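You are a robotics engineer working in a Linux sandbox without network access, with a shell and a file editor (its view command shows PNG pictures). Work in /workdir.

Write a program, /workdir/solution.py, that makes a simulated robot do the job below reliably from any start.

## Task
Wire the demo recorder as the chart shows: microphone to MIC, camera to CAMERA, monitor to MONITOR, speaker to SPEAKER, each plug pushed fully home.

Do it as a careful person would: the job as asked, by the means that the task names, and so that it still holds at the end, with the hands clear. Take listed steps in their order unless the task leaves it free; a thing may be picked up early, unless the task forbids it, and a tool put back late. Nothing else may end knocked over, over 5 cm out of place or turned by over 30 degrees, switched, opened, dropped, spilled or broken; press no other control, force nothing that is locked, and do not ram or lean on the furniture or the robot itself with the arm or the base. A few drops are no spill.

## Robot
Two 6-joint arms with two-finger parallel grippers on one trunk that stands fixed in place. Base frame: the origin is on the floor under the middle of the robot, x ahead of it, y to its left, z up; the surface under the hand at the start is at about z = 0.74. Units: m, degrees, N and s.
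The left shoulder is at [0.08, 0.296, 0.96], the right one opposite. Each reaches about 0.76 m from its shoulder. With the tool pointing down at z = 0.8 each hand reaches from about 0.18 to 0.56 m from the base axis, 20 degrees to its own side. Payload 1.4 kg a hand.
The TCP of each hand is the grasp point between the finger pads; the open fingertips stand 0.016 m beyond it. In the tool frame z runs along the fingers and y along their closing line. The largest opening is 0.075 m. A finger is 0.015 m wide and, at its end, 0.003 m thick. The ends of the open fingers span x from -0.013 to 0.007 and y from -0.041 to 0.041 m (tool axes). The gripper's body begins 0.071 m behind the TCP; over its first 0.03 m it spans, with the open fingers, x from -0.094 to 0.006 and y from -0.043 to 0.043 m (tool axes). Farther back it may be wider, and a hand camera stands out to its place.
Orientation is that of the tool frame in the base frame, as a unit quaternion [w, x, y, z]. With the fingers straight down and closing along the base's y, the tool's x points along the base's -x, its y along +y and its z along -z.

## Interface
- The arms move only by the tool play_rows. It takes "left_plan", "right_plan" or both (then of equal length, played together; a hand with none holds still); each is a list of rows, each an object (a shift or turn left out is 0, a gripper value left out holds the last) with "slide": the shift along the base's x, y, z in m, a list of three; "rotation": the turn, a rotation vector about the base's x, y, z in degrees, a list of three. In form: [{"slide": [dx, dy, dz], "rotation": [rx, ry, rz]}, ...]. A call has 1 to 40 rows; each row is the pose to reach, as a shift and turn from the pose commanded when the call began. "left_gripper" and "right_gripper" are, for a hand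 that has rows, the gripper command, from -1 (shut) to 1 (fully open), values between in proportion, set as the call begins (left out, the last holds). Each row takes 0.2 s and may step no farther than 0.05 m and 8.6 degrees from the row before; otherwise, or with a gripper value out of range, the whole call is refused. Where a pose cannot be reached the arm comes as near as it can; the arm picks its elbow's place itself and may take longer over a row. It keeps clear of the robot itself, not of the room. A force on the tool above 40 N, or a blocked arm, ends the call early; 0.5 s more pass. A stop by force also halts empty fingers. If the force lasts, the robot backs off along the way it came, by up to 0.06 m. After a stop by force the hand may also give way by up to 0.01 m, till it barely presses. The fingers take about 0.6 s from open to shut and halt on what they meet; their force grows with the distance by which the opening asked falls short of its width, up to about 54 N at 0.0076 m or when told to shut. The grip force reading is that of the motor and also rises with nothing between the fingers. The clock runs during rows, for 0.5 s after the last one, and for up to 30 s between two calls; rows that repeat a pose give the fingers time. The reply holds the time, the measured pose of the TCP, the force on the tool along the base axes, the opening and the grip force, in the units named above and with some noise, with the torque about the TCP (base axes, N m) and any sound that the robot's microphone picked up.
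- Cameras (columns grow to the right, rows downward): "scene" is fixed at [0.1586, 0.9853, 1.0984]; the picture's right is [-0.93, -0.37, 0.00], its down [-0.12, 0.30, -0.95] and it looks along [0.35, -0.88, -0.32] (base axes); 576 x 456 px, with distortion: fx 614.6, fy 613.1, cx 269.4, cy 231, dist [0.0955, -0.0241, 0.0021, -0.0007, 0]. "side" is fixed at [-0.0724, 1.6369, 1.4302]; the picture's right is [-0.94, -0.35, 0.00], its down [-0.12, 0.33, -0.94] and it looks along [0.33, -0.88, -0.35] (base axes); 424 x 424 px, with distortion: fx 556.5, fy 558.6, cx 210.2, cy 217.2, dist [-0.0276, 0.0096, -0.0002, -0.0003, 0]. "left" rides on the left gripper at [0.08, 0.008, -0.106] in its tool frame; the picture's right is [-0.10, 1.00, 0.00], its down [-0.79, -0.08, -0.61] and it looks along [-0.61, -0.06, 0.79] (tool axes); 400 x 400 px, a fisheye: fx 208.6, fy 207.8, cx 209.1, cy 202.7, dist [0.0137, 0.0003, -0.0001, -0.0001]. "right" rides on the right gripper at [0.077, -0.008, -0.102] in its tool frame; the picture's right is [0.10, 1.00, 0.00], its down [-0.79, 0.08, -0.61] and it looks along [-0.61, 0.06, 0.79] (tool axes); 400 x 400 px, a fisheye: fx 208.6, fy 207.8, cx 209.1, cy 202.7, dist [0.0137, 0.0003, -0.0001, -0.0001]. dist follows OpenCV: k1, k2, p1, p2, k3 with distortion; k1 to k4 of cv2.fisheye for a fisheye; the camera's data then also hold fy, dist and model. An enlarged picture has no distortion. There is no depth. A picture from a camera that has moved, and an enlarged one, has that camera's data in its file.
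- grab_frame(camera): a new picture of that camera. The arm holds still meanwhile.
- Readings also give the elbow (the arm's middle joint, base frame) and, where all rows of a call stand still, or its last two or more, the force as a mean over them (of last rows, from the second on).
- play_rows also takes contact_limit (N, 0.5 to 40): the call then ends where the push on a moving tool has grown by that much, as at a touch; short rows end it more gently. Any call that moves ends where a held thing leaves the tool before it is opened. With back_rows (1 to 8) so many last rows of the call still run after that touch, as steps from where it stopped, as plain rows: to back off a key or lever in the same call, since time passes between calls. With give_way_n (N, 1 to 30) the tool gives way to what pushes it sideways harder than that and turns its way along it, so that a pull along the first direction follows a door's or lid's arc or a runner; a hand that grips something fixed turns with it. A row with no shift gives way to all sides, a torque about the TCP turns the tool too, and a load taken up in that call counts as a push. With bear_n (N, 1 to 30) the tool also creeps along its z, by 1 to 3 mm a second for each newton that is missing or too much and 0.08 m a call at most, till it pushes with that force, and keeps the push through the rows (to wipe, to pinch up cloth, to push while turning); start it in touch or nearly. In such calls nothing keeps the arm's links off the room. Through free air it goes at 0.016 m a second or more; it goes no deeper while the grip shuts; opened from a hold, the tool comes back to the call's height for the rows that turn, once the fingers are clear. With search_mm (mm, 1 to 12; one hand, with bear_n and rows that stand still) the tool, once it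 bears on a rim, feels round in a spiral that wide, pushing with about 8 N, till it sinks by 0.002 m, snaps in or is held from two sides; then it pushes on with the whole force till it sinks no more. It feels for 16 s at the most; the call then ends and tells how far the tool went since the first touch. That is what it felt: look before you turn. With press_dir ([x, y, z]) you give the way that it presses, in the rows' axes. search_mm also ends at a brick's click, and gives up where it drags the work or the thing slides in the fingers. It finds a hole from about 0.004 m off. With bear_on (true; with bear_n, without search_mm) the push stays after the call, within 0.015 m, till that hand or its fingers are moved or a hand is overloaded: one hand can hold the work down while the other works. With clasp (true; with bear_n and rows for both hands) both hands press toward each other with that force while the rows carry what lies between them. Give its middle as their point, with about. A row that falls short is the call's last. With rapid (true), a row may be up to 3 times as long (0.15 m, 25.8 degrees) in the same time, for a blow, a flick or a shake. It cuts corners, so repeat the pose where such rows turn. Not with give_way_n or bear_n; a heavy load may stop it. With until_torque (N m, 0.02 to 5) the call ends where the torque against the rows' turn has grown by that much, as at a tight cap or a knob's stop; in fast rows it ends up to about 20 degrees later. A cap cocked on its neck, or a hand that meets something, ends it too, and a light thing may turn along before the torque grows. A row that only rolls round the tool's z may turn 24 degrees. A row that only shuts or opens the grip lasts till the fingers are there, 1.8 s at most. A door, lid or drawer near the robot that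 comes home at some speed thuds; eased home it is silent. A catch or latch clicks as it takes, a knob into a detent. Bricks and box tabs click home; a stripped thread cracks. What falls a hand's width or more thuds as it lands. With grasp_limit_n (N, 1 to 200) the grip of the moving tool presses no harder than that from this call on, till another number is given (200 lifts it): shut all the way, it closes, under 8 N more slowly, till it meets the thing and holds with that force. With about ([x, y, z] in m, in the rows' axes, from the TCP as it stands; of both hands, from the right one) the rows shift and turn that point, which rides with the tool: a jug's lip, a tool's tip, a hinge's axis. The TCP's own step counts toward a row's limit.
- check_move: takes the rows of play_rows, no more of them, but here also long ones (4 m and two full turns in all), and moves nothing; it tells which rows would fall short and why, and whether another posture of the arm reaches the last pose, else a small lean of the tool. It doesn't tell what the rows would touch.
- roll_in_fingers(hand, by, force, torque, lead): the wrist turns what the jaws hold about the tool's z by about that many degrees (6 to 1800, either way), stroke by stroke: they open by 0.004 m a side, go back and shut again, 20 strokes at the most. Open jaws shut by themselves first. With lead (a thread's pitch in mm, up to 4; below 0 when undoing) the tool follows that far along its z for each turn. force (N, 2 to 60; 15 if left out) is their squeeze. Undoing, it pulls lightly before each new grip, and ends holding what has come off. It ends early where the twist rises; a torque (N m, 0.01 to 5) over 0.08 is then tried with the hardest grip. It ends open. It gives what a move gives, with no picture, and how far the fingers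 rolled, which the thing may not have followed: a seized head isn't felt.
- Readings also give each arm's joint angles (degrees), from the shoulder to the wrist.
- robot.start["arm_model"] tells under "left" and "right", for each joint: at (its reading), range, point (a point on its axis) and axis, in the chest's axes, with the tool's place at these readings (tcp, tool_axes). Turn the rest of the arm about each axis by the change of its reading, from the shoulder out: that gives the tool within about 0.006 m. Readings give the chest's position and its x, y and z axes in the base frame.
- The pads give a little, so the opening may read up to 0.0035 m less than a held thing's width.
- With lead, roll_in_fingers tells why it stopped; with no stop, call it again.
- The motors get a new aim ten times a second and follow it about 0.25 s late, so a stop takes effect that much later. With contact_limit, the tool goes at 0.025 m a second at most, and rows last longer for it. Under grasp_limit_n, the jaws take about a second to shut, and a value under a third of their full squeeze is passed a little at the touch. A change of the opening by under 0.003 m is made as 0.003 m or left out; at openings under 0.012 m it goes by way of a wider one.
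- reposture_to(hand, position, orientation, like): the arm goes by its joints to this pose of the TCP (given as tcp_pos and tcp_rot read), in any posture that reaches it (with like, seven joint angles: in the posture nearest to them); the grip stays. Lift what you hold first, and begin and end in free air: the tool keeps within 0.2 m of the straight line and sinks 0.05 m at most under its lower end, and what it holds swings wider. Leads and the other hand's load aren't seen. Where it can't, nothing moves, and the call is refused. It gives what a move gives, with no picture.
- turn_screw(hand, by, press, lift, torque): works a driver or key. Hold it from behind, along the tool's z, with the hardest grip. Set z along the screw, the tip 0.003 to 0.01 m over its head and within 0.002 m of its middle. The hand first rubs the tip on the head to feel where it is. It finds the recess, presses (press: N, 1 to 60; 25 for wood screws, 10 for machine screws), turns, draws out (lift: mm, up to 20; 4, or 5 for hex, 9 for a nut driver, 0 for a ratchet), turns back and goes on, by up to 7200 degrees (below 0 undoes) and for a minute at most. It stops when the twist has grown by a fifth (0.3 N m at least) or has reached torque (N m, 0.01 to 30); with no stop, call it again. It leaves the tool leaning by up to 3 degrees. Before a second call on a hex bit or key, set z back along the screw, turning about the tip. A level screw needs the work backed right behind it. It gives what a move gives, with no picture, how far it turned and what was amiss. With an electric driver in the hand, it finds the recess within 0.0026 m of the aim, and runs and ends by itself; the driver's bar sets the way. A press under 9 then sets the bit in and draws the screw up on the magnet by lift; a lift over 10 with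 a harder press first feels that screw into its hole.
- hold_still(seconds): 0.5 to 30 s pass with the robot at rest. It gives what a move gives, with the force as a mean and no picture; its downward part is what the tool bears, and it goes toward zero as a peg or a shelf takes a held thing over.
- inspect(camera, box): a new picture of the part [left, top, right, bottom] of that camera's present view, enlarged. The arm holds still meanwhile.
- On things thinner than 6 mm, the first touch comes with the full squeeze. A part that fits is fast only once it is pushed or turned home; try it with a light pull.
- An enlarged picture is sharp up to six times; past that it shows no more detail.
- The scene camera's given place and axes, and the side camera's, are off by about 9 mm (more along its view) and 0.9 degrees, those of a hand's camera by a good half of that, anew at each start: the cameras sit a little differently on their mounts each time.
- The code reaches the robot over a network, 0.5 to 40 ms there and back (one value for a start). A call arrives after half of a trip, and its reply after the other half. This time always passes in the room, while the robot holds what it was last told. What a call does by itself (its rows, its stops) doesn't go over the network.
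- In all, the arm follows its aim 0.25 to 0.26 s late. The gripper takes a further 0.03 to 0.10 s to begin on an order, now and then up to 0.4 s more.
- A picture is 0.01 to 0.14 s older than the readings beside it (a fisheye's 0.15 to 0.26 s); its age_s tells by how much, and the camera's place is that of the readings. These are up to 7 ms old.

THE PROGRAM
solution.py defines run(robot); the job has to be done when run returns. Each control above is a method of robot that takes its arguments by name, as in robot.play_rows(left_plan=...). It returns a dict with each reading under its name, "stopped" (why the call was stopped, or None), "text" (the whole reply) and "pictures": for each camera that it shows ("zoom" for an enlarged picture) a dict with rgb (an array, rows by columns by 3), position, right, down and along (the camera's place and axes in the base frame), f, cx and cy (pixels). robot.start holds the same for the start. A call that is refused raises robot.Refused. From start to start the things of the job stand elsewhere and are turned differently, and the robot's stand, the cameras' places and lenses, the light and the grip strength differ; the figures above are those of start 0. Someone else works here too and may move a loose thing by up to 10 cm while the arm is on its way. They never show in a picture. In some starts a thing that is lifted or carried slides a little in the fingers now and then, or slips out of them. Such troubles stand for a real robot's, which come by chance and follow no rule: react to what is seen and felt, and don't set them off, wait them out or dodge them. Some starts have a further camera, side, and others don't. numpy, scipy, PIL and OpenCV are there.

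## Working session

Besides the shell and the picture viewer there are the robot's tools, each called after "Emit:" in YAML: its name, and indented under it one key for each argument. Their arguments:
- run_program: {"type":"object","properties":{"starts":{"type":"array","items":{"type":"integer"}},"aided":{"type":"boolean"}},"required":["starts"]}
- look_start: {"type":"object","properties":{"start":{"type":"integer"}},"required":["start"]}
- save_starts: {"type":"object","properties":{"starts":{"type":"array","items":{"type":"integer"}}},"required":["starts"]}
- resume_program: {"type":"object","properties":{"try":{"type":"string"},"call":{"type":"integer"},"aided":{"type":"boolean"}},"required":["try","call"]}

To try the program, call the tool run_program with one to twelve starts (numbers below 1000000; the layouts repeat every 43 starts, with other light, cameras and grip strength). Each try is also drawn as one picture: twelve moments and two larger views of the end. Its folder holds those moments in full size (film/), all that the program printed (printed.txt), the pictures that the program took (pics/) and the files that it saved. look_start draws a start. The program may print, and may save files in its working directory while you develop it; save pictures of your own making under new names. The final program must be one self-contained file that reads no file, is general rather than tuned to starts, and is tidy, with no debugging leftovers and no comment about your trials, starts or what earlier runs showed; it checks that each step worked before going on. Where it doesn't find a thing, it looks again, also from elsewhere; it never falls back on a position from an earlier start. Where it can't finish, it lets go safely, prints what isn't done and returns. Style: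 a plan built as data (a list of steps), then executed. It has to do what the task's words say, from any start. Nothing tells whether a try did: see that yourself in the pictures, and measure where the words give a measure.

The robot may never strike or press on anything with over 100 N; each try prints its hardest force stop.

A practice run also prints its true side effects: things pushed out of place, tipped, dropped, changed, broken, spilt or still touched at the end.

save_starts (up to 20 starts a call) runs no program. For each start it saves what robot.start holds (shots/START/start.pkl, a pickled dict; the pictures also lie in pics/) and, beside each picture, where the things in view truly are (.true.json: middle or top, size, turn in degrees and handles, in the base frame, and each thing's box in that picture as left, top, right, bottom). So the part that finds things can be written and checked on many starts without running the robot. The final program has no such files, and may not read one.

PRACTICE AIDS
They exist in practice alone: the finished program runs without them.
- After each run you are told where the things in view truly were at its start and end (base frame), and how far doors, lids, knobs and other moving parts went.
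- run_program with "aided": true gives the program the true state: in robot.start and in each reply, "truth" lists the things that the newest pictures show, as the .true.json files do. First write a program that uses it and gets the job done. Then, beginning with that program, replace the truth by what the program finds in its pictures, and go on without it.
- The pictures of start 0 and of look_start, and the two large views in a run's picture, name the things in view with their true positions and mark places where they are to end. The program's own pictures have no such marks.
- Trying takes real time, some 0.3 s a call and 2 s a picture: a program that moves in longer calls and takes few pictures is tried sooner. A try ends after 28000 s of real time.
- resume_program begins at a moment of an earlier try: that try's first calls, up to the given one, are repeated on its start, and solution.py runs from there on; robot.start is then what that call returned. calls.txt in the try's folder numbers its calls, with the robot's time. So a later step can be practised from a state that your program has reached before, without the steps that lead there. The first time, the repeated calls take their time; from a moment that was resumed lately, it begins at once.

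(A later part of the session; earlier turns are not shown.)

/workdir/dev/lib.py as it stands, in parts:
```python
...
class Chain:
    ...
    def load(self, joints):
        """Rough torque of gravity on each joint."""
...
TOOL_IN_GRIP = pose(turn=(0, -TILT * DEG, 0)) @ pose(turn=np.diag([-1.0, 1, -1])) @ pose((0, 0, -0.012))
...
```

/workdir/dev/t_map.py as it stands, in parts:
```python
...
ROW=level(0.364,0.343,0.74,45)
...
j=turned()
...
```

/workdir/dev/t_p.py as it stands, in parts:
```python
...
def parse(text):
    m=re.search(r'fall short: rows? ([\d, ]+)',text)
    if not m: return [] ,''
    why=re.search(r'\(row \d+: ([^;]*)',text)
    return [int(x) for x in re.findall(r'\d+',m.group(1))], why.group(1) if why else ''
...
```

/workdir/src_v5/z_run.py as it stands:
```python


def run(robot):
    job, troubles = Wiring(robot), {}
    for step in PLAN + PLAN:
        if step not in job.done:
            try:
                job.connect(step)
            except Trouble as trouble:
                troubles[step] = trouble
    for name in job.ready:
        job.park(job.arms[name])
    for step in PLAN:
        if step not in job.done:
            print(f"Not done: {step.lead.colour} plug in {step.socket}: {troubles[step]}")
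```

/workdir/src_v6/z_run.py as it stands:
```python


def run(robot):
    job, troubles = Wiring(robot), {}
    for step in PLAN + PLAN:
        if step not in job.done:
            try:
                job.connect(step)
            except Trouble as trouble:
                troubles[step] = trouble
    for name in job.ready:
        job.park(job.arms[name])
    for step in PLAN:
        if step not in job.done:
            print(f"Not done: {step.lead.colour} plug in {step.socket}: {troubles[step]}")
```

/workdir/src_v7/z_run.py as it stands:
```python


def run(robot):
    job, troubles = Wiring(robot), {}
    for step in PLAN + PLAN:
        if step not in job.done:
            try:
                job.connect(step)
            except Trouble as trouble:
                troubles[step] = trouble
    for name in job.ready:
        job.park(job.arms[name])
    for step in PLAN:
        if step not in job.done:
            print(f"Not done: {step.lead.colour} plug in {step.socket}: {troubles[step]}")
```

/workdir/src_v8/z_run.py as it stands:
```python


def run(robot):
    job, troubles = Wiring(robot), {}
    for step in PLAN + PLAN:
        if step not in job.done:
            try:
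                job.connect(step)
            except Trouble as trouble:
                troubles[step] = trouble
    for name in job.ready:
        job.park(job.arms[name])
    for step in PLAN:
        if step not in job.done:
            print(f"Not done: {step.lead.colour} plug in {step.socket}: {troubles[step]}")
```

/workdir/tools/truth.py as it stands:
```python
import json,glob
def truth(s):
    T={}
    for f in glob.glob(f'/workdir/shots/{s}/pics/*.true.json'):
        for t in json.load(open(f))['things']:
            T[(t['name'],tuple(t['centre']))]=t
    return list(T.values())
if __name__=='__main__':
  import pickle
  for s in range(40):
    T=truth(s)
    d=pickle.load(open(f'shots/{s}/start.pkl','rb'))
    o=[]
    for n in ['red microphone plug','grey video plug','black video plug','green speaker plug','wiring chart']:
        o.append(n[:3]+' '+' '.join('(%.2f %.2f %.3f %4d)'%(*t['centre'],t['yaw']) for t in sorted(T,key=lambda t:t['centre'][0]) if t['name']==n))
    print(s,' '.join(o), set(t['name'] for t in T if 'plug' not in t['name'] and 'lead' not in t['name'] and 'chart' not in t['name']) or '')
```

```bash
cd /workdir && cat src/b_panels.py && cat dev/trace.py
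```

```text
# ---------------------------------------------------------------- the devices and their panels

# Letter metrics in thousandths of an em: advance, left and right edge of the ink.
GLYPHS = dict(A=(722, 25, 699), C=(722, 41, 692), D=(722, 67, 680), E=(667, 67, 628), H=(722, 67, 655),
              I=(278, 67, 211), K=(722, 67, 714), M=(833, 67, 766), N=(722, 67, 655), O=(778, 41, 736),
              P=(667, 67, 633), R=(722, 67, 703), S=(667, 29, 627), T=(611, 11, 599), U=(722, 60, 661))
# Lettering, in mm: text, y and z of its middle, em size.
UPPER, LOWER = 57.85, 13.65
WORDS = (("OUT", 255.3, UPPER, 11.8), ("MICROPHONE", 255.1, LOWER, 8.7), ("OUT", 166.3, UPPER, 11.8),
         ("CAMERA", 166.3, LOWER, 12.3), ("MIC", 84.3, UPPER, 11.7), ("CAMERA", 28.4, UPPER, 10.65),
         ("MONITOR", -27.6, UPPER, 9.93), ("SPEAKER", -83.5, UPPER, 9.66), ("RECORDER", 0.45, LOWER, 10.48),
         ("IN", -165.4, UPPER, 12), ("MONITOR", -165.5, LOWER, 12.24), ("IN", -259.4, UPPER, 12),
         ("SPEAKER", -259.3, LOWER, 12.27))
# Sockets, in mm: y of the middle, width and height (equal for a round one).
SOCKETS = {"microphone": (255, 7.4, 7.4), "camera": (166, 15.2, 5.6), "MIC": (84, 7.4, 7.4),
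           "CAMERA": (28, 15.2, 5.6), "MONITOR": (-28, 15.2, 5.6), "SPEAKER": (-84, 4.5, 4.5),
           "monitor": (-166, 15.2, 5.6), "speaker": (-260, 4.5, 4.5)}
INK_STEP, INK_LEFT, INK_TOP = 0.0002, 0.32, 0.07

Sighting = namedtuple("Sighting", "point ray spread")


def draw_panels():
    """The ink on the panels as one picture, and the landmarks in it (y, z, width, height)."""
    font, marks = ImageFont.load_default(200), []
    ink = np.zeros((700, 6400), np.float32)
    for text, y, z, em in WORDS:
        y = begin = y + sum(GLYPHS[letter][0] for letter in text) * em / 2000
        top, bottom = round(700 - 10 * z - 3.45 * em), round(700 - 10 * z + 3.45 * em)
        for letter in text:
            glyph = Image.new("L", (300, 300))
            ImageDraw.Draw(glyph).text((30, 10), letter, 255, font, stroke_width=6)
            advance, first, last = np.array(GLYPHS[letter]) * em / 1000
            left, right = round(3200 - 10 * (y - first)), round(3200 - 10 * (y - last))
            ink[top:bottom, left:right] = cv2.resize(np.float32(glyph.crop(glyph.getbbox())) / 255,
                                                     (right - left, bottom - top), interpolation=cv2.INTER_AREA)
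            y -= advance
        cuts = np.linspace(begin + 1.2, y - 1.2, max(1, round((begin - y) / 22)) + 1)
        marks += [((a + b) / 2, z, a - b, 0.69 * em + 3.4) for a, b in zip(cuts, cuts[1:])]
    up, across = np.ogrid[69.95:0:-0.1, 319.95:-320:-0.1]
    up = up - SOCKET_HEIGHT * 1000
    for y, width, height in SOCKETS.values():
        ink[np.hypot(across - y, up) < width / 2 if width == height
            else (abs(across - y) < width / 2) & (abs(up) < height / 2)] = 1
        marks.append((y, SOCKET_HEIGHT * 1000, width + 8, height + 8))
    return cv2.resize(ink, None, fx=0.5, fy=0.5, interpolation=cv2.INTER_AREA), np.array(marks) / 1000


INK, MARKS = draw_panels()


@functools.lru_cache(None)
def mark_picture(index, step, blur_y, blur_z):
    y, z, width, height = MARKS[index]
    column, row = (INK_LEFT - y) / INK_STEP - 0.5, (INK_TOP - z) / INK_STEP - 0.5
    first = int(column) - 150
    soft = cv2.GaussianBlur(INK[:, first:first + 300], (0, 0), sigmaX=blur_y, sigmaY=blur_z)
    wide, high = int(width / 2 / step), int(height / 2 / step)
    rows, columns = np.mgrid[-high:high + 1, -wide:wide + 1] * step / INK_STEP
    return -cv2.remap(soft, np.float32(columns + column - first), np.float32(rows + row), cv2.INTER_LINEAR)


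def match_marks(view, radius, hidden):
    """For each landmark in view: its place, the pixel's size there, and a map of how well it fits nearby."""
    grey = view.rgb.mean(2)
    for index, (y, z, _, _) in enumerate(MARKS):
        point = np.array([0, y, z])
        if view.frame[0, 3] > -0.02 or not view.sees(point, 6):
            continue
        pixels = view.project(point + [[0, 0, 0], [0, 0.001, 0], [0, 0, 0.001]])
        grain = 0.001 / np.linalg.norm(pixels[1:] - pixels[0], axis=1)
        if grain.max() > 0.0035 or hidden[int(pixels[0, 1]), int(pixels[0, 0])]:
            continue
        step = INK_STEP if grain.min() < 0.0004 and radius < 0.005 else 0.0005
        wanted = mark_picture(index, step, *np.maximum(1, np.round(0.8 * grain / INK_STEP)))
        high, wide = np.array(wanted.shape) // 2 + int(radius / step)
        down, right = np.mgrid[-high:high + 1, -wide:wide + 1] * step
        seen = view.sample(point - np.dstack([0 * down, right, down]), grey)
        yield point, grain.min(), step, cv2.matchTemplate(seen, wanted, cv2.TM_CCOEFF_NORMED)


def best_shift(scores, step):
    """Height and place (as a shift on the panel) of a score map's peak; no height if it lies on the rim."""
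    row, column = np.unravel_index(scores.argmax(), scores.shape)
    middle = len(scores) // 2
    if max(abs(row - middle), abs(column - middle)) == middle:
        return 0, np.zeros(3)
    fine = [(a - c) / (2 * (a - 2 * b + c) - 1e-9)
            for a, b, c in (scores[row, column - 1:column + 2], scores[row - 1:row + 2, column])]
    return scores[row, column], -step * np.array([0, column - middle + fine[0], row - middle + fine[1]])


def sight_marks(view, radius, hidden):
    found = []
    for point, grain, step, scores in match_marks(view, radius, hidden):
        score, shift = best_shift(scores, step)
        if score > 0.74:
            local = view.local(point + shift)
            found.append(Sighting(point, unit(local), np.hypot(0.00012, 0.17 * grain) / np.linalg.norm(local)))
    return found


def common_shift(view, radius, hidden):
    """The shift on the panel that most landmarks agree on, with the strength of that agreement."""
    votes = np.zeros((2 * int(radius / 0.0005) + 1,) * 2, np.float32)
    for point, _, step, scores in match_marks(view, radius, hidden):
        aside = abs(point[1] - view.frame[1, 3])
        slack = 2 * int((0.001 + 0.05 * aside) / step) + 1
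        votes += cv2.dilate(np.clip(scores - 0.45, 0, 1) ** 2, np.ones((slack, slack))) / (1 + (aside / 0.15) ** 2)
    return best_shift(cv2.GaussianBlur(votes, (0, 0), 1.5), 0.0005)


def sighting_errors(camera, sightings):
    points, rays, spreads = (np.array(part) for part in zip(*sightings))
    return (unit(apply(inverse(camera), points)) - rays) / spreads[:, None]


def guess_rows(views):
    """Likely poses of the row frame in the base frame, best first, from the recorder's blue top and red key."""
    step, half = 0.005, 36
    x, y = np.mgrid[-0.15:0.85:step, -0.8:0.8:step]
    plane = np.dstack([x, y, np.full_like(x, BENCH_HEIGHT + 0.069)])
    layers = []
    for view in views:
        red, green, blue = np.log(cv2.GaussianBlur(view.rgb, (0, 0), 0.8) + 12).transpose(2, 0, 1)
        shown = view.sees(plane)
        layers.append([shown * view.sample(plane, np.float32(np.clip(tint, 0, 1)))
                       for tint in ((blue - red - 0.15) / 0.25, (red - np.maximum(green, blue) - 0.45) / 0.3)])
    offsets = np.dstack(np.mgrid[-half:half + 1, -half:half + 1] * step)
    guesses = []
    for heading in range(-75, 76, 3):
        ahead, aside = (offsets @ level(0, 0, 0, heading)[:2, :2] - (0.055, 0)).transpose(2, 0, 1)
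        top = (abs(ahead) < 0.055) & (abs(aside) < 0.115)
        rim = (abs(ahead) < 0.085) & (abs(aside) < 0.15) & ~top
        key = np.uint8((abs(ahead) < 0.015) & (abs(aside + 0.06) < 0.015))
        shape = np.float32(top / top.sum() - rim / rim.sum())
        score = sum(cv2.dilate(np.float32(np.maximum(0, cv2.filter2D(np.float32(blue), -1, shape))
                                          * (1 + cv2.dilate(np.float32(red), key).clip(0))), np.ones((3, 3)))
                    for blue, red in layers)
        score = cv2.GaussianBlur(score, (0, 0), 1.5)
        facing = x * np.cos(heading * DEG) + y * np.sin(heading * DEG)
        score *= (facing > 0.3) & (np.hypot(x, y) < 0.62)
        best = np.unravel_index(score.argmax(), score.shape)
        guesses.append((score[best], x[best], y[best], heading))
    rows = []
    for score, *place, heading in sorted(guesses, reverse=True):
        row = level(*place, BENCH_HEIGHT, heading)
        if score > 0.15 and all(np.linalg.norm(gap(row, other) * [1, 1, 1, 0, 0, 0.2]) > 0.04 for other in rows):
            rows.append(row)
    return rows[:4]


# ======================= development tracing (not part of the final program)
import pickle, time, os, traceback, functools as _ft
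np.set_printoptions(suppress=True, linewidth=200, precision=1)
_LOG = open('trace.txt', 'w'); KEEP = []; _R = {}
def say(*a): print('%4d' % len(_R['r'].log), *a, file=_LOG, flush=True)
def show(T): return 'None' if T is None else '(%.1f %.1f %.1f | %.1f %.1f %.1f)' % (*T[:3, 3] * 1000, *Rotation.from_matrix(T[:3, :3]).as_euler('ZYX', degrees=True))
def g6(d): return d * [1e3, 1e3, 1e3, 57.3, 57.3, 57.3]
class Recorder:
    def __init__(self, robot, offset=0):
        self._r = robot; self.start = robot.start; self.Refused = robot.Refused; self.log = [None] * offset
    def __getattr__(self, name):
        f = getattr(self._r, name)
        def call(**k):
            r = f(**k); self.log.append((name, k, {a: b for a, b in r.items() if a != 'pictures'}))
            odd = [l for l in r.get('text', '').split('\n') if l and not l.startswith(('clock', 'left_', 'right_', 'chest')) and 'joints allow' not in l and not l.startswith('stops so far')]
            if odd and name not in ('grab_frame', 'inspect', 'check_move'): say('   [%s]' % name, ' | '.join(odd))
            return r
        return call
def keep(tag, view, **k):
    d = dict(view.__dict__); d['rgb'] = cv2.imencode('.jpg', np.uint8(view.rgb), [cv2.IMWRITE_JPEG_QUALITY, 97, cv2.IMWRITE_JPEG_SAMPLING_FACTOR, cv2.IMWRITE_JPEG_SAMPLING_FACTOR_444])[1]
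    if 'hidden' in k: k['hidden'] = np.packbits(k['hidden'])
    KEEP.append(dict(tag=tag, call=len(_R['r'].log), view=d, **k)); return len(KEEP) - 1
def wrap_(owner, name, after=None, before=None):
    f = owner[name] if isinstance(owner, dict) else getattr(owner, name)
    @_ft.wraps(f)
    def g(*a, **k):
        _R.setdefault('stack', []).append(name)
        try:
            c = before(*a, **k) if before else None
            r = f(*a, **k)
            if after: after(r, c, *a, **k)
            return r
        except Trouble as t:
            if not getattr(t, 'said', 0): say('!!', '/'.join(_R['stack']), t); t.said = 1
            raise
        finally: _R['stack'].pop()
    if isinstance(owner, dict): owner[name] = g
    else: setattr(owner, name, g)
def caller(): return _R['stack'][-2] if len(_R['stack']) > 1 else ''
def _fit(r, c, view, lead, guess, spread, hidden, *a, **k):
    i = keep(caller(), view, P=r[0], guess=guess, lead=lead.colour, hidden=hidden, spread=spread)
    say('  fit#%d' % i, caller(), show(r[0]), 'q %.2f' % r[1], 'rel', show(inverse(guess) @ r[0]))
def _spot(r, c, view, lead, hidden):
    i = keep('spot', view, P=r[0][1] if r else None, lead=lead.colour, hidden=hidden); say('  spot#%d' % i, [('%.2f' % s, '%.0f %.0f %.0f' % (*P[:2, 3] * 1000, heading_of(P))) for s, P in r])
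def _reg(r, c, arm, view, *a, **k):
    d = g6(gap(arm.grip, c))
    if not r and caller() not in ('survey', 'take', 'crossed') or caller() in ('find_devices', 'calibrate') or r and k.get('bent') and caller() != 'grip_under_load': say('  reg#%d' % keep('reg', view, hidden=arm.hidden(view, 0.0)), caller(), r, d)
def scene(tag='scene'):
    keep(tag, View(_R['r'].grab_frame(camera='scene')['pictures']['scene']))
def snap(job, name):
    d = dict(job.__dict__); d.pop('robot'); d['calls'] = len(_R['r'].log)
    d['arms'] = {n: {k: (dict(v.__dict__) if k == 'chain' else v) for k, v in a.__dict__.items() if k != 'robot'} for n, a in job.arms.items()}
    d['done'] = [s.socket for s in job.done]; d['lodged'] = [s.socket for s in job.lodged]; d['lifts'] = {k.colour: v for k, v in job.lifts.items()}; d['last_seen'] = {k.colour: v for k, v in job.last_seen.items()}
    if not os.path.exists(f'snap_{name}.pkl'): pickle.dump(d, open(f'snap_{name}.pkl', 'wb'))
def restore(job, path):
    d = pickle.load(open(path, 'rb')); _R['r'].log = [None] * d.pop('calls')
    for n, v in d['arms'].items():
        c = Chain.__new__(Chain); c.__dict__.update(v['chain']); v['chain'] = c
        a = Arm.__new__(Arm); a.__dict__.update(v); a.robot = _R['r']; d['arms'][n] = a
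    d['done'] = [s for s in PLAN if s.socket in d['done']]; d['lodged'] = {s for s in PLAN if s.socket in d['lodged']}; d['last_seen'] = {s.lead: d['last_seen'][s.lead.colour] for s in PLAN if s.lead.colour in d['last_seen']}
    d['lifts'] = Counter({s.lead: d.get('lifts', {}).get(s.lead.colour, 0) for s in PLAN})
    d.setdefault('cramped', False); d.setdefault('tipping', globals().get('TIP', 1)); job.__dict__.update(d); job.robot = _R['r']
G = globals()
wrap_(G, 'fit_plug', _fit); wrap_(G, 'spot_plugs', _spot)
wrap_(G, 'guess_rows', lambda r, c, v: say('  rows', [show(x) for x in r]))
wrap_(Arm, 'register', _reg, lambda arm, *a, **k: arm.grip)
wrap_(Arm, 'calibrate_fingertips', lambda r, c, arm: say('  tips', r, g6(arm.state[MOUNT])))
for n in ('go', 'travel', 'grip_under_load'): wrap_(Arm, n)
wrap_(Wiring, 'tip_over', lambda r, c, job, arm, *a: (say(' tipped', show(arm.grip)), keep('tipped', arm.look())))
for n in ('find_devices', 'identify', 'survey', 'look_down', 'insert', 'carry', 'lay_down', 'let_go', 'park', 'push_again', 'attempt'): wrap_(Wiring, n)
wrap_(Wiring, 'see_hold', lambda r, c, *a: say(' hold', show(r)))
wrap_(Wiring, 'measure_hold')
wrap_(Wiring, 'crossed', lambda r, c, *a: say(' crossed', r))
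wrap_(Wiring, 'in_the_way', lambda r, c, *a: say(' in the way', r))
wrap_(Wiring, 'lay_aside', lambda r, c, job, arm, lead, p: (say(' laid aside', show(arm.grip)), job.survey(arm, lead, (-0.05, arm.side * 0.45), 0.17)))
wrap_(Wiring, 'seen_in_socket', lambda r, c, *a: say(' in socket', show(r)))
wrap_(Wiring, 'calibrate', lambda r, c, job, arm: (say('calibrated', arm.name, 'row', show(job.row)), snap(job, 'cal_' + arm.name)))
wrap_(Wiring, 'connect', lambda r, c, job, step: say('DONE', step.socket), lambda job, step: (say('== step', step.socket), snap(job, step.socket)))
wrap_(Wiring, 'find_plug', lambda r, c, *a: say(' plug', show(r)))
wrap_(Wiring, 'take', lambda r, c, job, arm, lead, plug, grip: say(' took at', show(grip), 'w %.1f' % (arm.opening * 1000)))
wrap_(Wiring, 'turn_round', lambda r, c, job, arm, *a: say(' laid', show(arm.grip)))
wrap_(Wiring, 'recover', None, lambda job, arm, step: (say(' recover w %.1f' % (arm.opening * 1000)), keep('recover', arm.look())))
wrap_(Wiring, 'push', lambda r, c, job, arm, tip, seen, places, forces: _R.update(push='F %.0f f %s w %.1f' % (np.max(forces), arm.reading('force').round(), arm.opening * 1000) + (' from %s' % ((seen[:3, 3] - places[0]) * 1000) if caller() == 'touch' else '')))
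wrap_(Wiring, 'feel', lambda r, c, *a: say('  ' + caller(), show(r), _R.pop('push', '')))
for n in ('enter', 'press_home', 'touch'): wrap_(Wiring, n)
RESUME = globals().get('RESUME')
if globals().get('ONLY'): PLAN[:] = [s for s in PLAN if s.hand == ONLY]
_init = Wiring.__init__
def _new(self, robot):
    if RESUME: restore(self, RESUME); PLAN[:] = [s for s in PLAN if s not in self.done]
    else: _init(self, robot)
    _R['job'] = self
Wiring.__init__ = _new
_run = run
def run(robot):
    _R['r'] = robot = Recorder(robot); t0 = time.time()
    try: _run(robot)
    except Exception: traceback.print_exc(file=_LOG); raise
    finally:
        say('real %.0f s cpu %.0f s' % (time.time() - t0, time.process_time()))
        pickle.dump(KEEP, open('keep.pkl', 'wb')); pickle.dump(robot.log, open('log.pkl', 'wb'))
```

```bash
cd /workdir && ls shots/15 shots/15/pics; cat dev/t_map.py; cat dev/t_g.py; cat dev/fake.py; cat dev/e8.py; cat dev/t_p.py
```

```text
shots/15:
pics
start.pkl

shots/15/pics:
000_left.json
000_left.png
000_left.true.json
000_right.json
000_right.png
000_right.true.json
000_scene.json
000_scene.png
000_scene.true.json
000_side.json
000_side.png
000_side.true.json
from t_turn import *
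import multiprocessing as mp
ROW=level(0.364,0.343,0.74,45)
def turned(s=15):
    j=job(s)
    for a in j.arms.values(): a.row=ROW
    j.row=ROW
    return j
j=turned()
def seed(arm,grip):
    az=np.arctan2(*(apply(ROW,grip[:3,3])-arm.chain.points[0])[1::-1])
    return np.array([-az,30*DEG,80*DEG,60*DEG,90*DEG,0])
def ok(arm,grip,spare=0.004):
    return arm.reach(grip,seed(arm,grip),spare) is not None
def cell(a):
    name,x,y,pitches,z=a; arm=j.arms[name]
    good=[h for h in range(-180,180,15) if any(ok(arm,grip_pose(x,y,z,h,p)) for p in pitches)]
    if not good: return '.'
    runs=[];s=good[0];p=s
    for h in good[1:]+[999]:
        if h!=p+15: runs.append(f'{s}:{p}'); s=h
        p=h
    return ','.join(runs)
if __name__=='__main__':
    name=sys.argv[1]; pitches=eval(sys.argv[2]); xs=eval(sys.argv[3]); ys=eval(sys.argv[4]); z=float(sys.argv[5]) if len(sys.argv)>5 else 0.007
    with mp.Pool(8) as P: r=P.map(cell,[(name,x/1000,y/1000,pitches,z) for y in ys for x in xs])
    print('     '+''.join('%-17d'%x for x in xs))
    for i,y in enumerate(ys): print('%4d '%y+''.join('%-17s'%c for c in r[i*len(xs):(i+1)*len(xs)]))
from t_map import *
from truth import truth
L={'red':RED,'grey':GREY,'black':BLACK,'green':GREEN}
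def plugs(s):
    out={}
    for t in truth(s):
        if 'plug' in t['name']:
            lead=L[t['name'].split()[0]]; h=wrap(t['yaw']+45)
            c=apply(inverse(ROW),t['centre']); P=level(*c,h)@pose((-(lead.pin_length-0.01)/2,0,0))
            out.setdefault(lead,[]).append(P)
    return {l:sorted(v,key=lambda P:P[0,3]) for l,v in out.items()}
if __name__=='__main__':
  for s in (10,15,39):
    for lead,Ps in plugs(s).items():
        print(s,lead.colour,[show(P)[:-10] for P in Ps])
        for name in ('left','right'):
            if name=='right' and lead in(RED,GREY): continue
            arm=j.arms[name]; P=Ps[0]; found=[]
            for along in (0.012,0,-0.006,-0.014):
              for pitch in (-45,-32,-24,-17,-12,0,6,12,17,22):
                for roll in (0,12,-12):
                  sk=[k for k in (0,7,-7,14,-14,21,-21,32,-32,45,-45) if (lambda g: ok(arm,g,0.003) and arm.clearance(g,lead.body[0]+0.016)>0.004)(on_bench(grip_pose(*apply(P,(along,0,0))[:2],0,heading_of(P)+180+k,pitch,roll),lead.body[0]+0.016))]
                  if sk: found.append((abs(sk[0])+2*abs(roll)+abs(along)*500+2*max(0,pitch),along,pitch,roll,sk[0]))
            print('     ',name,[f[1:] for f in sorted(found)[:5]])
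# kinematic stand-in for the robot: arms go exactly where they are led
from t_g import *
def make(snap=None,s=15):
    global j
    if snap:
        import replay
        j=turned(s)
        for n in j.arms:
            a=replay.arm_from(snap[0],snap[1],n); a.obstacles=j.obstacles; j.arms[n]=a
    else: j=turned(s)
    return j
def put(arm,joints):
    T=arm.chain.forward(joints)[0]; r=arm.readings
    r[arm.name+'_tcp_pos']=T[:3,3]; r[arm.name+'_tcp_rot']=np.roll(Rotation.from_matrix(T[:3,:3]).as_quat(),1)
    q=np.zeros(7); q[arm.chain.used]=joints/DEG; r[arm.name+'_joint angles']=q
def drive(arm,path,touching=False,opening=None,**k):
    put(arm,path[-1]); arm.log=getattr(arm,'log',[])+[path]
    if opening is not None: arm.readings[arm.name+'_width']=opening
Arm.drive=drive
def place(arm,grip): put(arm,arm.reach(grip,spare=-1))
def width(arm,w): arm.readings[arm.name+'_width']=w
def tr(f,*a,**k):
    try: f(*a,**k); return 'ok'
    except Trouble as t: return 'FAIL %s'%t

import re, pickle
def run(robot):
    job = Wiring(robot); arm = job.arms['left']; row = level(0.364, 0.343, 0.74, 45)
    now = arm.tool_read; out = []
    def probe(poses, tag):
        rows = [gap(row @ p @ TOOL_IN_GRIP, now) for p in poses]
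        try: r = robot.check_move(left_plan=[{"slide": q[:3].tolist(), "rotation": (q[3:] / DEG).tolist()} for q in rows])
        except robot.Refused as e: out.append((tag, poses, 'refused %s' % e)); return
        out.append((tag, poses, ' | '.join(l for l in r['text'].split('\n') if not l.startswith(('clock', 'left_', 'right_', 'chest')))))
    for h, zs, ts in ((0, (0.007, 0.04, 0.09), (-10, 0, 10, 15, 20, 32)), (-40, (0.007,), (-10, 0, 15, 32)), (45, (0.007,), (0, 15, 32)), (-90, (0.007,), (0, 15, 32)), (110, (0.007,), (0, 15))):
        for z in zs:
            for t in ts:
                for y in (0.05, 0.084, 0.125, 0.166, 0.206, 0.23, 0.255, 0.28, 0.31, 0.35):
                    xs = np.arange(0.012, -0.14, -0.004)
                    probe([grip_pose(0.03, y, 0.16, h, t - 32)] + [grip_pose(x, y, z, h, t - 32) for x in xs], (h, z, t, y))
    pickle.dump((out, arm.camera), open('probe.pkl', 'wb'))
from t_map import *
import re
out,cam=pickle.load(open('/workdir/runs/039_start15/probe.pkl','rb'))
def parse(text):
    m=re.search(r'fall short: rows? ([\d, ]+)',text)
    if not m: return [] ,''
    why=re.search(r'\(row \d+: ([^;]*)',text)
    return [int(x) for x in re.findall(r'\d+',m.group(1))], why.group(1) if why else ''
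if __name__=='__main__':
  import collections
  print(collections.Counter(parse(t)[1] or t[:40] for _,_,t in out))
  arm=j.arms['left']; rows=collections.OrderedDict()
  for tag,poses,text in out:
    bad,why=parse(text)
    b=[k for k in bad if k>1]
    mine=next((k+1 for k,p in enumerate(poses) if k and not ok(arm,p,0)),None)
    f=lambda k:'  --' if not k else '%4d'%round(poses[k-1][0,3]*1000)
    rows.setdefault(tag[:3],[]).append(f(b[0] if b else None)+('b' if 'body' in why else ' ' if not why else '?')+'/'+f(mine))
  print(' '*16+''.join('%-11d'%y for y in (50,84,125,166,206,230,255,280,310,350)))
  for k,v in rows.items(): print('%4d %.3f %3d '%k,' '.join(v))
```

```bash
cd /workdir && cat tools/ed.py tools/build.sh tools/montage.py tools/sum.sh tools/t.sh tools/resume.sh tools/film.py; cat dev/v.py
```

```text
A,B,C,D,J,Z=['/workdir/src/'+n for n in('a_geometry.py','b_panels.py','c_arm.py','d_plugs.py','e_job.py','z_run.py')]
T='/workdir/dev/trace.py'
def sub(path, old, new):
    s=open(path).read(); assert s.count(old)==1,(path,old,s.count(old)); open(path,'w').write(s.replace(old,new))
def method(path, name, new):
    """replace a whole method/function by new text"""
    import re
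    s=open(path).read(); m=re.search(r'^( *)def %s\(.*?(?=^\1(?:def|@|# --|class)|^\S|\Z)'%name,s,re.S|re.M); assert m,name
    body=m.group(0); tail=body[len(body.rstrip('\n')):]
    open(path,'w').write(s[:m.start()]+(new.strip('\n')+tail if new.strip() else '')+s[m.end():])
#!/bin/bash
# build.sh [extra files]: concatenate src parts (+ extras) into solution.py and dev/lib.py
cd /workdir; cat src/[a-y]_*.py > dev/lib.py; cat dev/lib.py "$@" > solution.py; python3 -c "import ast;ast.parse(open('solution.py').read())"
import sys, cv2, numpy as np
def montage(ims, cols, out, scale=1.0, labels=None):
    ims=[cv2.imread(i) if isinstance(i,str) else i for i in ims]
    h=max(i.shape[0] for i in ims); w=max(i.shape[1] for i in ims)
    rows=(len(ims)+cols-1)//cols
    M=np.zeros((rows*h,cols*w,3),np.uint8)
    for k,i in enumerate(ims):
        if i.ndim==2: i=np.dstack([i]*3)
        r,c=divmod(k,cols); M[r*h:r*h+i.shape[0],c*w:c*w+i.shape[1]]=i
        if labels: cv2.putText(M,str(labels[k]),(c*w+4,r*h+16),0,0.55,(0,255,255),2)
    if scale!=1: M=cv2.resize(M,None,fx=scale,fy=scale,interpolation=cv2.INTER_AREA if scale<1 else cv2.INTER_CUBIC)
    cv2.imwrite(out,M)
if __name__=='__main__':
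    out=sys.argv[1]; cols=int(sys.argv[2]); sc=float(sys.argv[3])
    montage(sys.argv[4:],cols,out,sc,[s.split('/')[-1][:-4] for s in sys.argv[4:]])
#!/bin/bash
# sum.sh RUN: per start, troubles and notable events
for d in /workdir/runs/$1_start*; do s=${d##*start}; echo "== $s (L$((s%43))) $(grep -c DONE $d/trace.txt)/8 $(grep real $d/trace.txt | cut -c1-24) $(cat $d/printed.txt | cut -c1-90 | head -3 | tr '\n' ';')"
awk '/== step/{st=$4} /!!/{m=$0; sub(/.*!! [^ ]* /,"",m); n=split($3,p,"/"); k=st":"p[n]":"substr(m,1,32); if(!(k in c))o[++i]=k; c[k]++} /laid aside/{k=st":ASIDE"; if(!(k in c))o[++i]=k; c[k]++} /tipped/{k=st":TIP"; if(!(k in c))o[++i]=k; c[k]++} /thud/{k=st":THUD"; if(!(k in c))o[++i]=k; c[k]++} / laid \(/{t[st]++; if(t[st]>1||st~/^[a-z]/){k=st":turn"; if(!(k in c))o[++i]=k; c[k]++}} /Traceback/{print "TRACEBACK"} END{for(j=1;j<=i;j++) if(o[j]!~/press_home|follow/) printf "%s%s; ", o[j], (c[o[j]]>1?" x"c[o[j]]:""); if(i)print ""}' $d/trace.txt; done
#!/bin/bash
# t.sh RUN [from-call] [to-call]: short trace
f=$(ls -d /workdir/runs/$1 /workdir/runs/$1* 2>/dev/null | sort | head -1)/trace.txt
awk -v a=${2:-0} -v b=${3:-99999} '$1+0>=a && $1+0<=b && $1 ~ /^[0-9]+$/' $f | grep -v "identify (" | grep -v " reg \[" | grep -v "calibrate True" | grep -v "take False\|survey False" | sed 's/ rows F/ F/; s/read \[[^]]*\]//; s/  */ /g; s/the commanded pose is now the measured one//; s/the left arm was stopped://; s/the right arm was stopped://' | cut -c1-${W:-150}
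#!/bin/bash
# resume.sh RUN SNAP : build a dev solution that resumes from that snapshot; prints the call number
cd /workdir; d=$(ls -d runs/$1* | head -1); echo "RESUME='/workdir/$d/snap_$2.pkl'" > dev/_resume.py
tools/build.sh src/z_run.py dev/_resume.py dev/trace.py
python3 -c "import pickle,sys;sys.path.insert(0,'dev');print('$d',pickle.load(open('$d/snap_$2.pkl','rb'))['calls'])"
# film.py RUN idx... : selected film moments, large
import sys,glob,cv2; sys.path.insert(0,'/workdir/tools')
from montage import montage
f=sorted(glob.glob(f'/workdir/runs/{sys.argv[1]}/film/*.png')); print([x.split('/')[-1] for x in f])
sel=[f[int(i)] for i in sys.argv[2:]]
montage([cv2.imread(x) for x in sel],3,'/workdir/out/m1.png',0.75,[x.split('/')[-1] for x in sel])
# v.py run [tags or indices...] : montage of kept pictures with fitted plugs
from k import *
L={'red':RED,'grey':GREY,'black':BLACK,'green':GREEN}
K=load(sys.argv[1]); sel=sys.argv[4:]; ims=[]; lab=[]
def want(i,k):
    for s in sel:
        if '-' in s and s[0].isdigit():
            a,b=s.split('-')
            if int(a)<=i<=int(b): return True
        elif s==k['tag'] or s==str(i): return True
    return not sel
for i,k in enumerate(K):
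    if not want(i,k): continue
    im=bgr(k['v'])
    if k.get('P') is not None:
        o=draw_plug(im.copy(),k['v'],L[k['lead']],k['P']); im=cv2.addWeighted(im,0.5,o,0.5,0)
    ims.append(cv2.resize(im,None,fx=400/im.shape[1],fy=400/im.shape[1],interpolation=cv2.INTER_AREA) if k['tag'] in('scene','side') else im[::-1,::-1]); lab.append(f"{i} {k['tag']}")
montage(ims,int(sys.argv[2]),'/workdir/out/m1.png',float(sys.argv[3]),lab); print(len(K),len(ims))
```

```bash
cd /workdir && python3 tools/montage.py out/m1.png 3 1.0 shots/10/pics/000_scene.png shots/15/pics/000_scene.png shots/39/pics/000_scene.png shots/10/pics/000_left.png shots/15/pics/000_left.png shots/39/pics/000_left.png; ls shots/10/pics shots/39/pics
```

```text
shots/10/pics:
000_left.json
000_left.png
000_left.true.json
000_right.json
000_right.png
000_right.true.json
000_scene.json
000_scene.png
000_scene.true.json
000_side.json
000_side.png
000_side.true.json

shots/39/pics:
000_left.json
000_left.png
000_left.true.json
000_right.json
000_right.png
000_right.true.json
000_scene.json
000_scene.png
000_scene.true.json
000_side.json
000_side.png
000_side.true.json
```

View /workdir/out/m1.png

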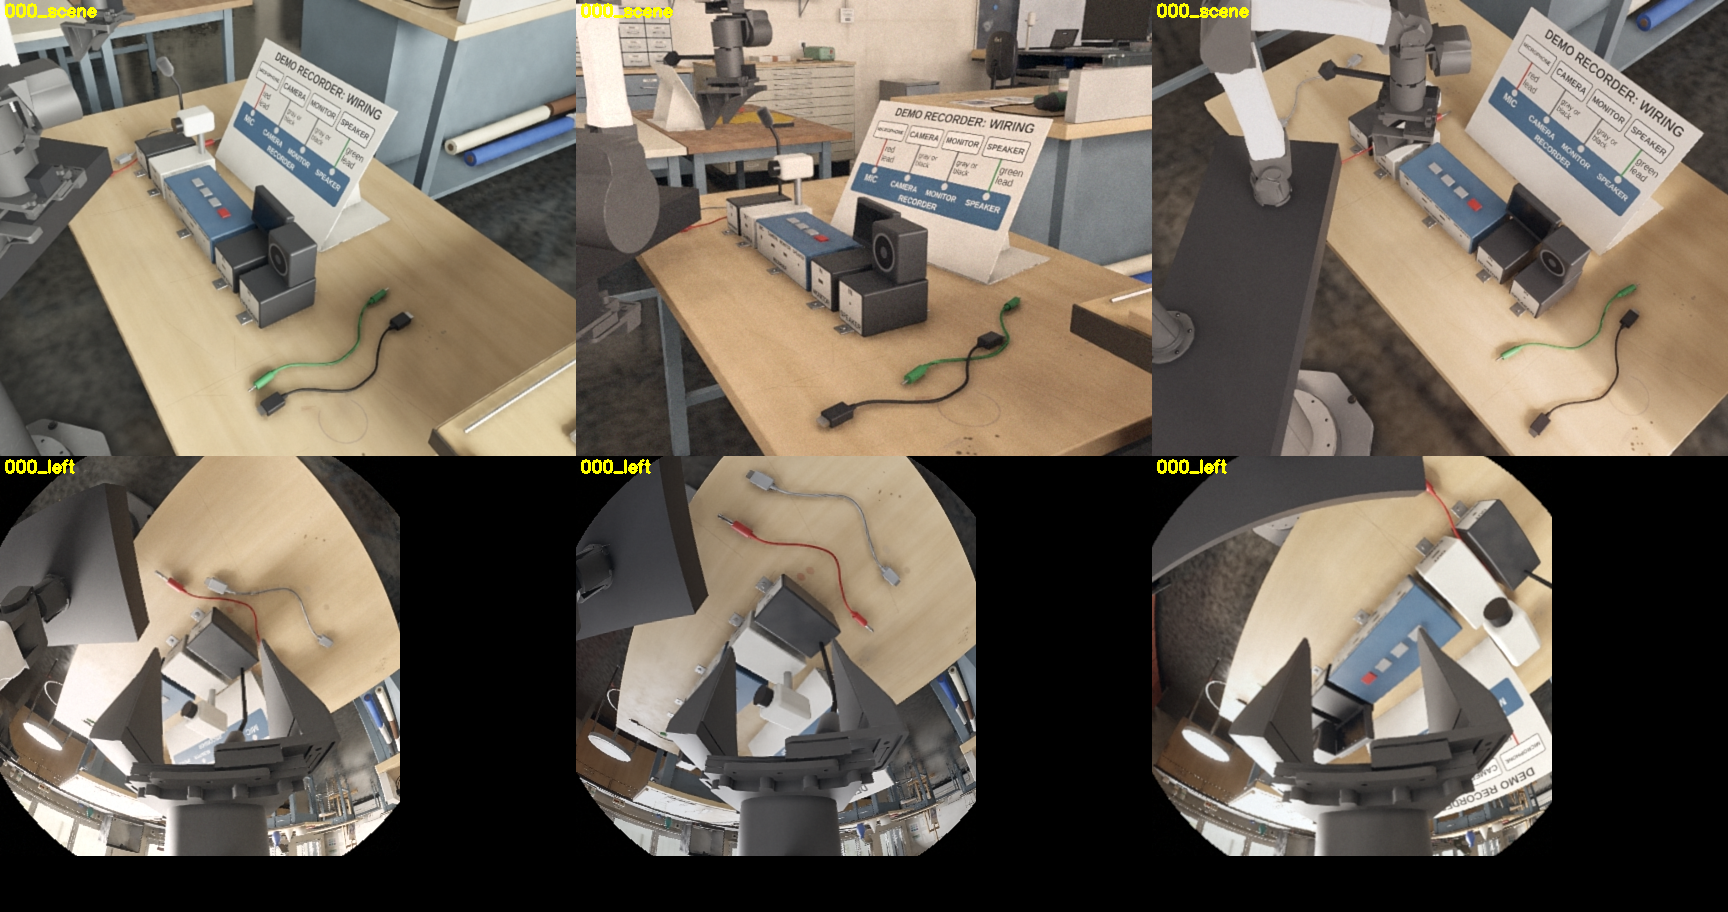

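```bash
cd /workdir/dev && export OMP_NUM_THREADS=1 && ../tools/build.sh src/z_run.py dev/trace.py && python3 t_p.py; cat t_turn.py; python3 - <<'E'
import json
for t in json.load(open('/workdir/shots/15/pics/000_scene.true.json')): print(t)
E
```

```text
Counter({"the arm would meet the robot's body": 247, 'every row is in reach': 41, 'joint 6 at its end (1 is at the shoulder)': 12})
                50         84         125        166        206        230        255        280        310        350        
   0 0.007 -10    -- /  --   -- /-140 -104b/-100  -84b/ -56  -92b/ -40  -92b/ -44  -84b/ -68 -100b/ -92 -128b/-124   -- /  --
   0 0.007   0    -- /  -- -136b/-120  -96b/ -76  -76b/ -36  -76b/ -12  -68b/ -36  -76b/ -60  -88b/ -84 -116b/-116   -- /  --
   0 0.007  10  -104b/-108  -68b/ -72  -28b/ -32   12b/   8   12b/  12   12b/  12  -12b/ -16  -36b/ -40  -68b/ -68 -108b/-112
   0 0.007  15   -88b/ -96  -52b/ -60  -12b/ -20   12b/  12   12b/  12   12b/  12    0b/   0  -24b/ -28  -52b/ -56  -92b/ -96
   0 0.007  20   -76b/ -84  -44b/ -52   -4b/ -12   12b/  12   12b/  12   12b/  12   12b/   8  -16b/ -20  -44b/ -48  -84b/ -88
   0 0.007  32   -60b/ -72  -28b/ -36   12b/   4   12b/  12   12b/  12   12b/  12   12b/  12    0b/  -4  -28b/ -36  -68b/ -76
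   0 0.040 -10    -- /  --   -- /-140 -104b/-100  -80b/ -56  -92b/ -40  -92b/ -44  -84b/ -68 -100b/ -92 -128b/-120   -- /  --
   0 0.040   0    -- /  -- -136b/-140  -96b/ -96  -76b/ -56  -80b/ -40  -88b/ -44  -76b/ -64  -88b/ -92 -116b/-120   -- /  --
   0 0.040  10    -- /  -- -124b/-136  -84b/ -80  -64b/ -56  -64b/ -36  -64b/ -44  -64b/ -64  -76b/ -88 -104b/-120   -- /  --
   0 0.040  15    -- /  -- -116b/-136  -76b/ -72  -56b/ -52  -44b/ -36  -40b/ -44  -48b/ -64  -68b/ -88 -100b/-120 -140b/  --
   0 0.040  20    -- /-120 -108b/ -84  -68b/ -44  -48b/  -4  -28b/  12  -24b/   0  -28b/ -28  -64b/ -52  -92b/ -84 -132b/-124
   0 0.040  32   -60b/ -72  -28b/ -40   12b/   4   12b/  12   12b/  12   12b/  12   12b/  12    0b/  -4  -28b/ -36  -68b/ -76
   0 0.090 -10    -- /  --   -- /-140 -112b/-100  -76b/ -60 -108b/ -40  -88b/ -48  -84b/ -68 -108b/ -92 -140b/-124   -- /  --
   0 0.090   0    -- /  --   -- /-140 -100b/-100  -76b/ -56  -88b/ -40  -88b/ -48  -80b/ -68 -104b/ -92 -132b/-124   -- /  --
   0 0.090  10    -- /  --   -- /-140  -76b/ -80  -60b/ -56  -64b/ -40  -84b/ -44  -76b/ -68 -100b/ -92 -128b/-120   -- /  --
   0 0.090  15    -- /  --   -- /-140  -68b/ -72  -56b/ -56  -60b/ -40  -80b/ -44  -72b/ -64  -96b/ -92 -124b/-120   -- /  --
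   0 0.090  20    -- /  -- -140b/-136  -68b/ -64  -52b/ -48  -56b/ -36  -76b/ -44  -68b/ -64  -92b/ -92 -124b/-120   -- /  --
   0 0.090  32    -- /  -- -128b/-136  -76b/ -52  -40b/ -36  -28b/ -36  -24b/ -40  -40b/ -64  -84b/ -88 -112b/-116   -- /  --
 -40 0.007 -10    -- /  --   -- /-140   -- /-100 -116b/ -60  -88b/ -40  -64b/ -44  -48b/ -64  -68b/ -92 -100b/-120 -140b/  --
 -40 0.007   0    -- /-128   -- / -92 -108b/ -52  -92b/ -40  -72b/ -40  -52b/ -44  -40b/ -64  -68b/ -92  -96b/-120 -136b/  --
 -40 0.007  15   -48b/ -60  -16b/ -24   12b/  12  -24b/  -8  -44b/ -36  -28b/ -44  -40b/ -64  -64b/ -92  -96b/-120 -136b/  --
 -40 0.007  32   -16b/ -28   12b/   8   12b/  12  -20b/  -4  -24b/ -36  -12b/ -44  -36b/ -64  -60b/ -88  -92b/-120 -132b/  --
  45 0.007   0    -- /  -- -116b/-136  -72b/ -96  -36b/ -56  -72b/ -40  -96b/ -44  -96b/ -24  -84b/ -48  -96b/ -76   -- /-116
  45 0.007  15    -- /  -- -116b/-140  -72b/ -96  -32b/ -56  -44b/ -36  -28b/ -12   -4b/  12   12b/  12    4b/  -8  -36b/ -48
  45 0.007  32    -- /-136 -116b/-136  -72b/ -96  -32b/ -56  -12b/ -36  -28b/ -12   -4b/  12   12b/  12   12b/  12    0b/ -16
 -90 0.007   0    -- /  -- -136b/-132  -92b/ -92  -52b/ -56  -20b/ -40  -20b/ -44  -20b/ -64  -20b/ -92  -32b/ -88  -28?/  -8
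 -90 0.007  15  -104b/-108  -80b/ -76  -76b/ -76  -32b/ -52  -20b/ -40  -20b/ -44  -20b/ -68  -24b/ -48   -8?/  12   12?/  12
 -90 0.007  32   -84b/ -84  -84b/ -68  -56b/ -92  -20b/ -48  -20b/ -40  -20b/  -8   12?/  12   12?/  12   12?/  12   12?/  12
 110 0.007   0    12?/  12   12?/  12   -8b/ -84    0b/ -56  -16b/ -40  -24b/ -44  -48b/ -64  -76b/ -92 -104b/-120   -- /  --
 110 0.007  15    12?/  12   12?/  12   12?/  12    0b/ -44  -16b/ -40  -24b/ -44  -36b/ -64  -60b/ -88  -92b/ -92 -120b/-124
from k import *
class R: pass
def job(s):
    r=R(); r.start=pickle.load(open(f'/workdir/shots/{s}/start.pkl','rb')); return Wiring(r)
if __name__=='__main__':
  for s in (10,15,39,53,58,82,96,101):
    j=job(s); views=[View(p) for n,p in j.readings['pictures'].items() if n!='side']
    print(s,s%43,[show(x) for x in guess_rows(views)[:2]])
time_s
things
```

```bash
cd /workdir/dev && export OMP_NUM_THREADS=1 && cat > t_fit.py <<'E'
from t_p import *
from scipy.optimize import least_squares
arm=j.arms['left']
data=[]
for tag,poses,text in out:
    bad,why=parse(text)
    if 'joint' in why: continue
    T=np.array([ROW@p@TOOL_IN_GRIP for p in poses[1:]])
    b=np.zeros(len(T),bool)
    for k in bad:
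        if k>1: b[k-2]=True
    data.append((tag,T,b,text))
print(data[40][3]); print(data[45][3])
print('camera',arm.camera[:3,3], 'shoulder', arm.chain.points[:3])
print(sum(1 for d in data if d[2].any() and not d[2][d[2].argmax():].all()),'non monotone')
for tag,T,b,_ in data:
    if b.any() and not b[b.argmax():].all(): print(tag,''.join('x' if v else '.' for v in b))
E
python3 t_fit.py
```

```text
left hand would fall short: row 24, 25, 26, 27, 28, 29, 30, 31, 32, 33, 34, 35, 36, 37, 38, 39, 40 (row 24: the arm would meet the robot's body; short by 0.004 m and 0.0 degrees; no clear posture reaches the last pose from here; it does with the tool turned by [-21.0, 21.0, 0.0] degrees about the base axes)
left hand would fall short: row 2, 3, 4, 5, 6, 7, 8, 9, 10, 11, 12, 13, 14, 15, 16, 17, 18, 19, 20, 21, 22, 23, 24, 25, 26, 27, 28, 29, 30, 31, 32, 33, 34, 35, 36, 37, 38, 39, 40 (row 2: the arm would meet the robot's body; short by 0.033 m and 0.0 degrees; no clear posture reaches the last pose from here)
camera [ 0.08  0.01 -0.1 ] shoulder [[0.06 0.3  0.92]
 [0.07 0.32 0.96]
 [0.07 0.32 1.22]]
0 non monotone
```

```bash
cd /workdir/dev && export OMP_NUM_THREADS=1 && cat > t_fit.py <<'E'
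from t_p import *
from scipy.optimize import least_squares
np.set_printoptions(precision=4,suppress=True)
arm=j.arms['left']
B=[];G=[];tags=[];BAD=[]
for tag,poses,text in out:
    bad,why=parse(text)
    if 'joint' in why: continue
    T=np.array([ROW@p@TOOL_IN_GRIP for p in poses[1:]])
    b=[k-2 for k in bad if k>1]
    if not b: G.append(T[-1])
    elif b[0]==0: BAD.append(T[0])
    else: M=T[b[0]].copy(); M[:3,3]=(T[b[0],:3,3]+T[b[0]-1,:3,3])/2; B.append(M); tags.append(tag)
B,G,BAD=map(np.array,(B,G,BAD))
def sd(P,X,Y,Z0,Z1):
    o=np.stack([P[...,0]-X,P[...,1]-Y,np.maximum(P[...,2]-Z1,Z0-P[...,2])],-1)
    return np.linalg.norm(np.maximum(o,0),axis=-1)+np.minimum(o.max(-1),0)
def parts(p,T):
    X,Y,Z0,Z1,R,sx,sy=p[:7]; S=p[7:].reshape(-1,4)
    C=S[:,:3]; C=np.vstack([C,C[1:]*(1,-1,1)]); r=np.r_[S[:,3],S[1:,3]]
    P=np.einsum('nij,kj->nki',T[:,:3,:3],C)+T[:,None,:3,3]
    d=sd(P,X,Y,Z0,Z1)-r
    ring=np.linalg.norm(P[:,0,:2]-(sx,sy),axis=1)-R
    return np.c_[ring,d]
p0=np.r_[0.165,0.415,0.77,0.83,0.088,*arm.chain.points[0][:2], 0.08,0.008,-0.106,0.033, 0,0.04,0.012,0.012, -0.005,0.045,-0.025,0.02, -0.01,0.04,-0.07,0.025, -0.07,0.04,-0.06,0.025]
w=np.r_[np.full(7,0.3),np.full(len(p0)-7,0.1)]
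def res(p): return np.r_[parts(p,B).min(1),np.minimum(parts(p,G).min(1),0),np.maximum(parts(p,BAD).min(1),0),(p-p0)*w]/0.001
if __name__=='__main__':
  best=None
  rng=np.random.default_rng(0)
  for k in range(12):
    r=least_squares(res,p0+rng.normal(0,0.004,len(p0))*(k>0),loss='soft_l1',f_scale=1.5)
    if best is None or r.cost<best.cost: best=r
  p=best.x; print(best.cost,p[:7]); print(p[7:].reshape(-1,4))
  d=parts(p,B); e=d.min(1)*1000; print('rms',e.std(),np.abs(e).max())
  import collections; print(collections.Counter(d.argmin(1)))
  for t,x,a in zip(tags,e,d.argmin(1)):
    if abs(x)>3: print(t,round(x,1),a)
E
python3 t_fit.py
```

```text
429.8456473920877 [0.1587 0.4294 0.77   0.8574 0.0705 0.0628 0.3047]
[[ 0.0857  0.0094 -0.1205  0.0194]
 [ 0.0017  0.0392  0.0024  0.0083]
 [-0.015   0.0421 -0.0294  0.0249]
 [ 0.0022  0.0556 -0.06    0.0105]
 [-0.0608  0.     -0.0673  0.0672]]
rms 3.067156806362693 20.115079073631893
Counter({np.int64(1): 66, np.int64(8): 44, np.int64(7): 27, np.int64(4): 23, np.int64(0): 18, np.int64(5): 14, np.int64(3): 10, np.int64(9): 10, np.int64(6): 5, np.int64(2): 4})
(0, 0.007, 10, 0.05) -3.4 1
(0, 0.04, 0, 0.23) -3.7 9
(0, 0.04, 10, 0.23) 5.9 9
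(0, 0.04, 15, 0.206) 9.0 1
(0, 0.04, 15, 0.23) 9.0 1
(0, 0.04, 15, 0.255) 8.2 8
(0, 0.09, 0, 0.125) 5.8 0
(0, 0.09, 0, 0.206) 3.9 0
(0, 0.09, 10, 0.125) 7.5 0
(0, 0.09, 10, 0.166) 4.8 0
(0, 0.09, 10, 0.206) 6.0 0
(0, 0.09, 15, 0.125) 6.3 0
(0, 0.09, 20, 0.166) -5.5 0
(0, 0.09, 20, 0.206) -3.5 0
(0, 0.09, 20, 0.23) -3.6 0
(0, 0.09, 32, 0.125) -14.0 0
(0, 0.09, 32, 0.166) -10.4 0
(0, 0.09, 32, 0.206) 6.5 0
(0, 0.09, 32, 0.23) 20.1 1
(0, 0.09, 32, 0.255) 15.7 7
(-40, 0.007, 15, 0.166) -4.8 1
(-40, 0.007, 15, 0.206) 3.6 8
(-40, 0.007, 32, 0.166) -4.2 1
(45, 0.007, 15, 0.23) -4.6 1
(45, 0.007, 15, 0.255) -5.3 1
(45, 0.007, 32, 0.23) -4.6 1
(45, 0.007, 32, 0.255) -5.3 1
(-90, 0.007, 15, 0.084) -3.1 1
(-90, 0.007, 15, 0.28) 4.3 9
(-90, 0.007, 32, 0.084) 3.3 1
(110, 0.007, 0, 0.125) -5.1 5
(110, 0.007, 15, 0.166) 5.9 5
```

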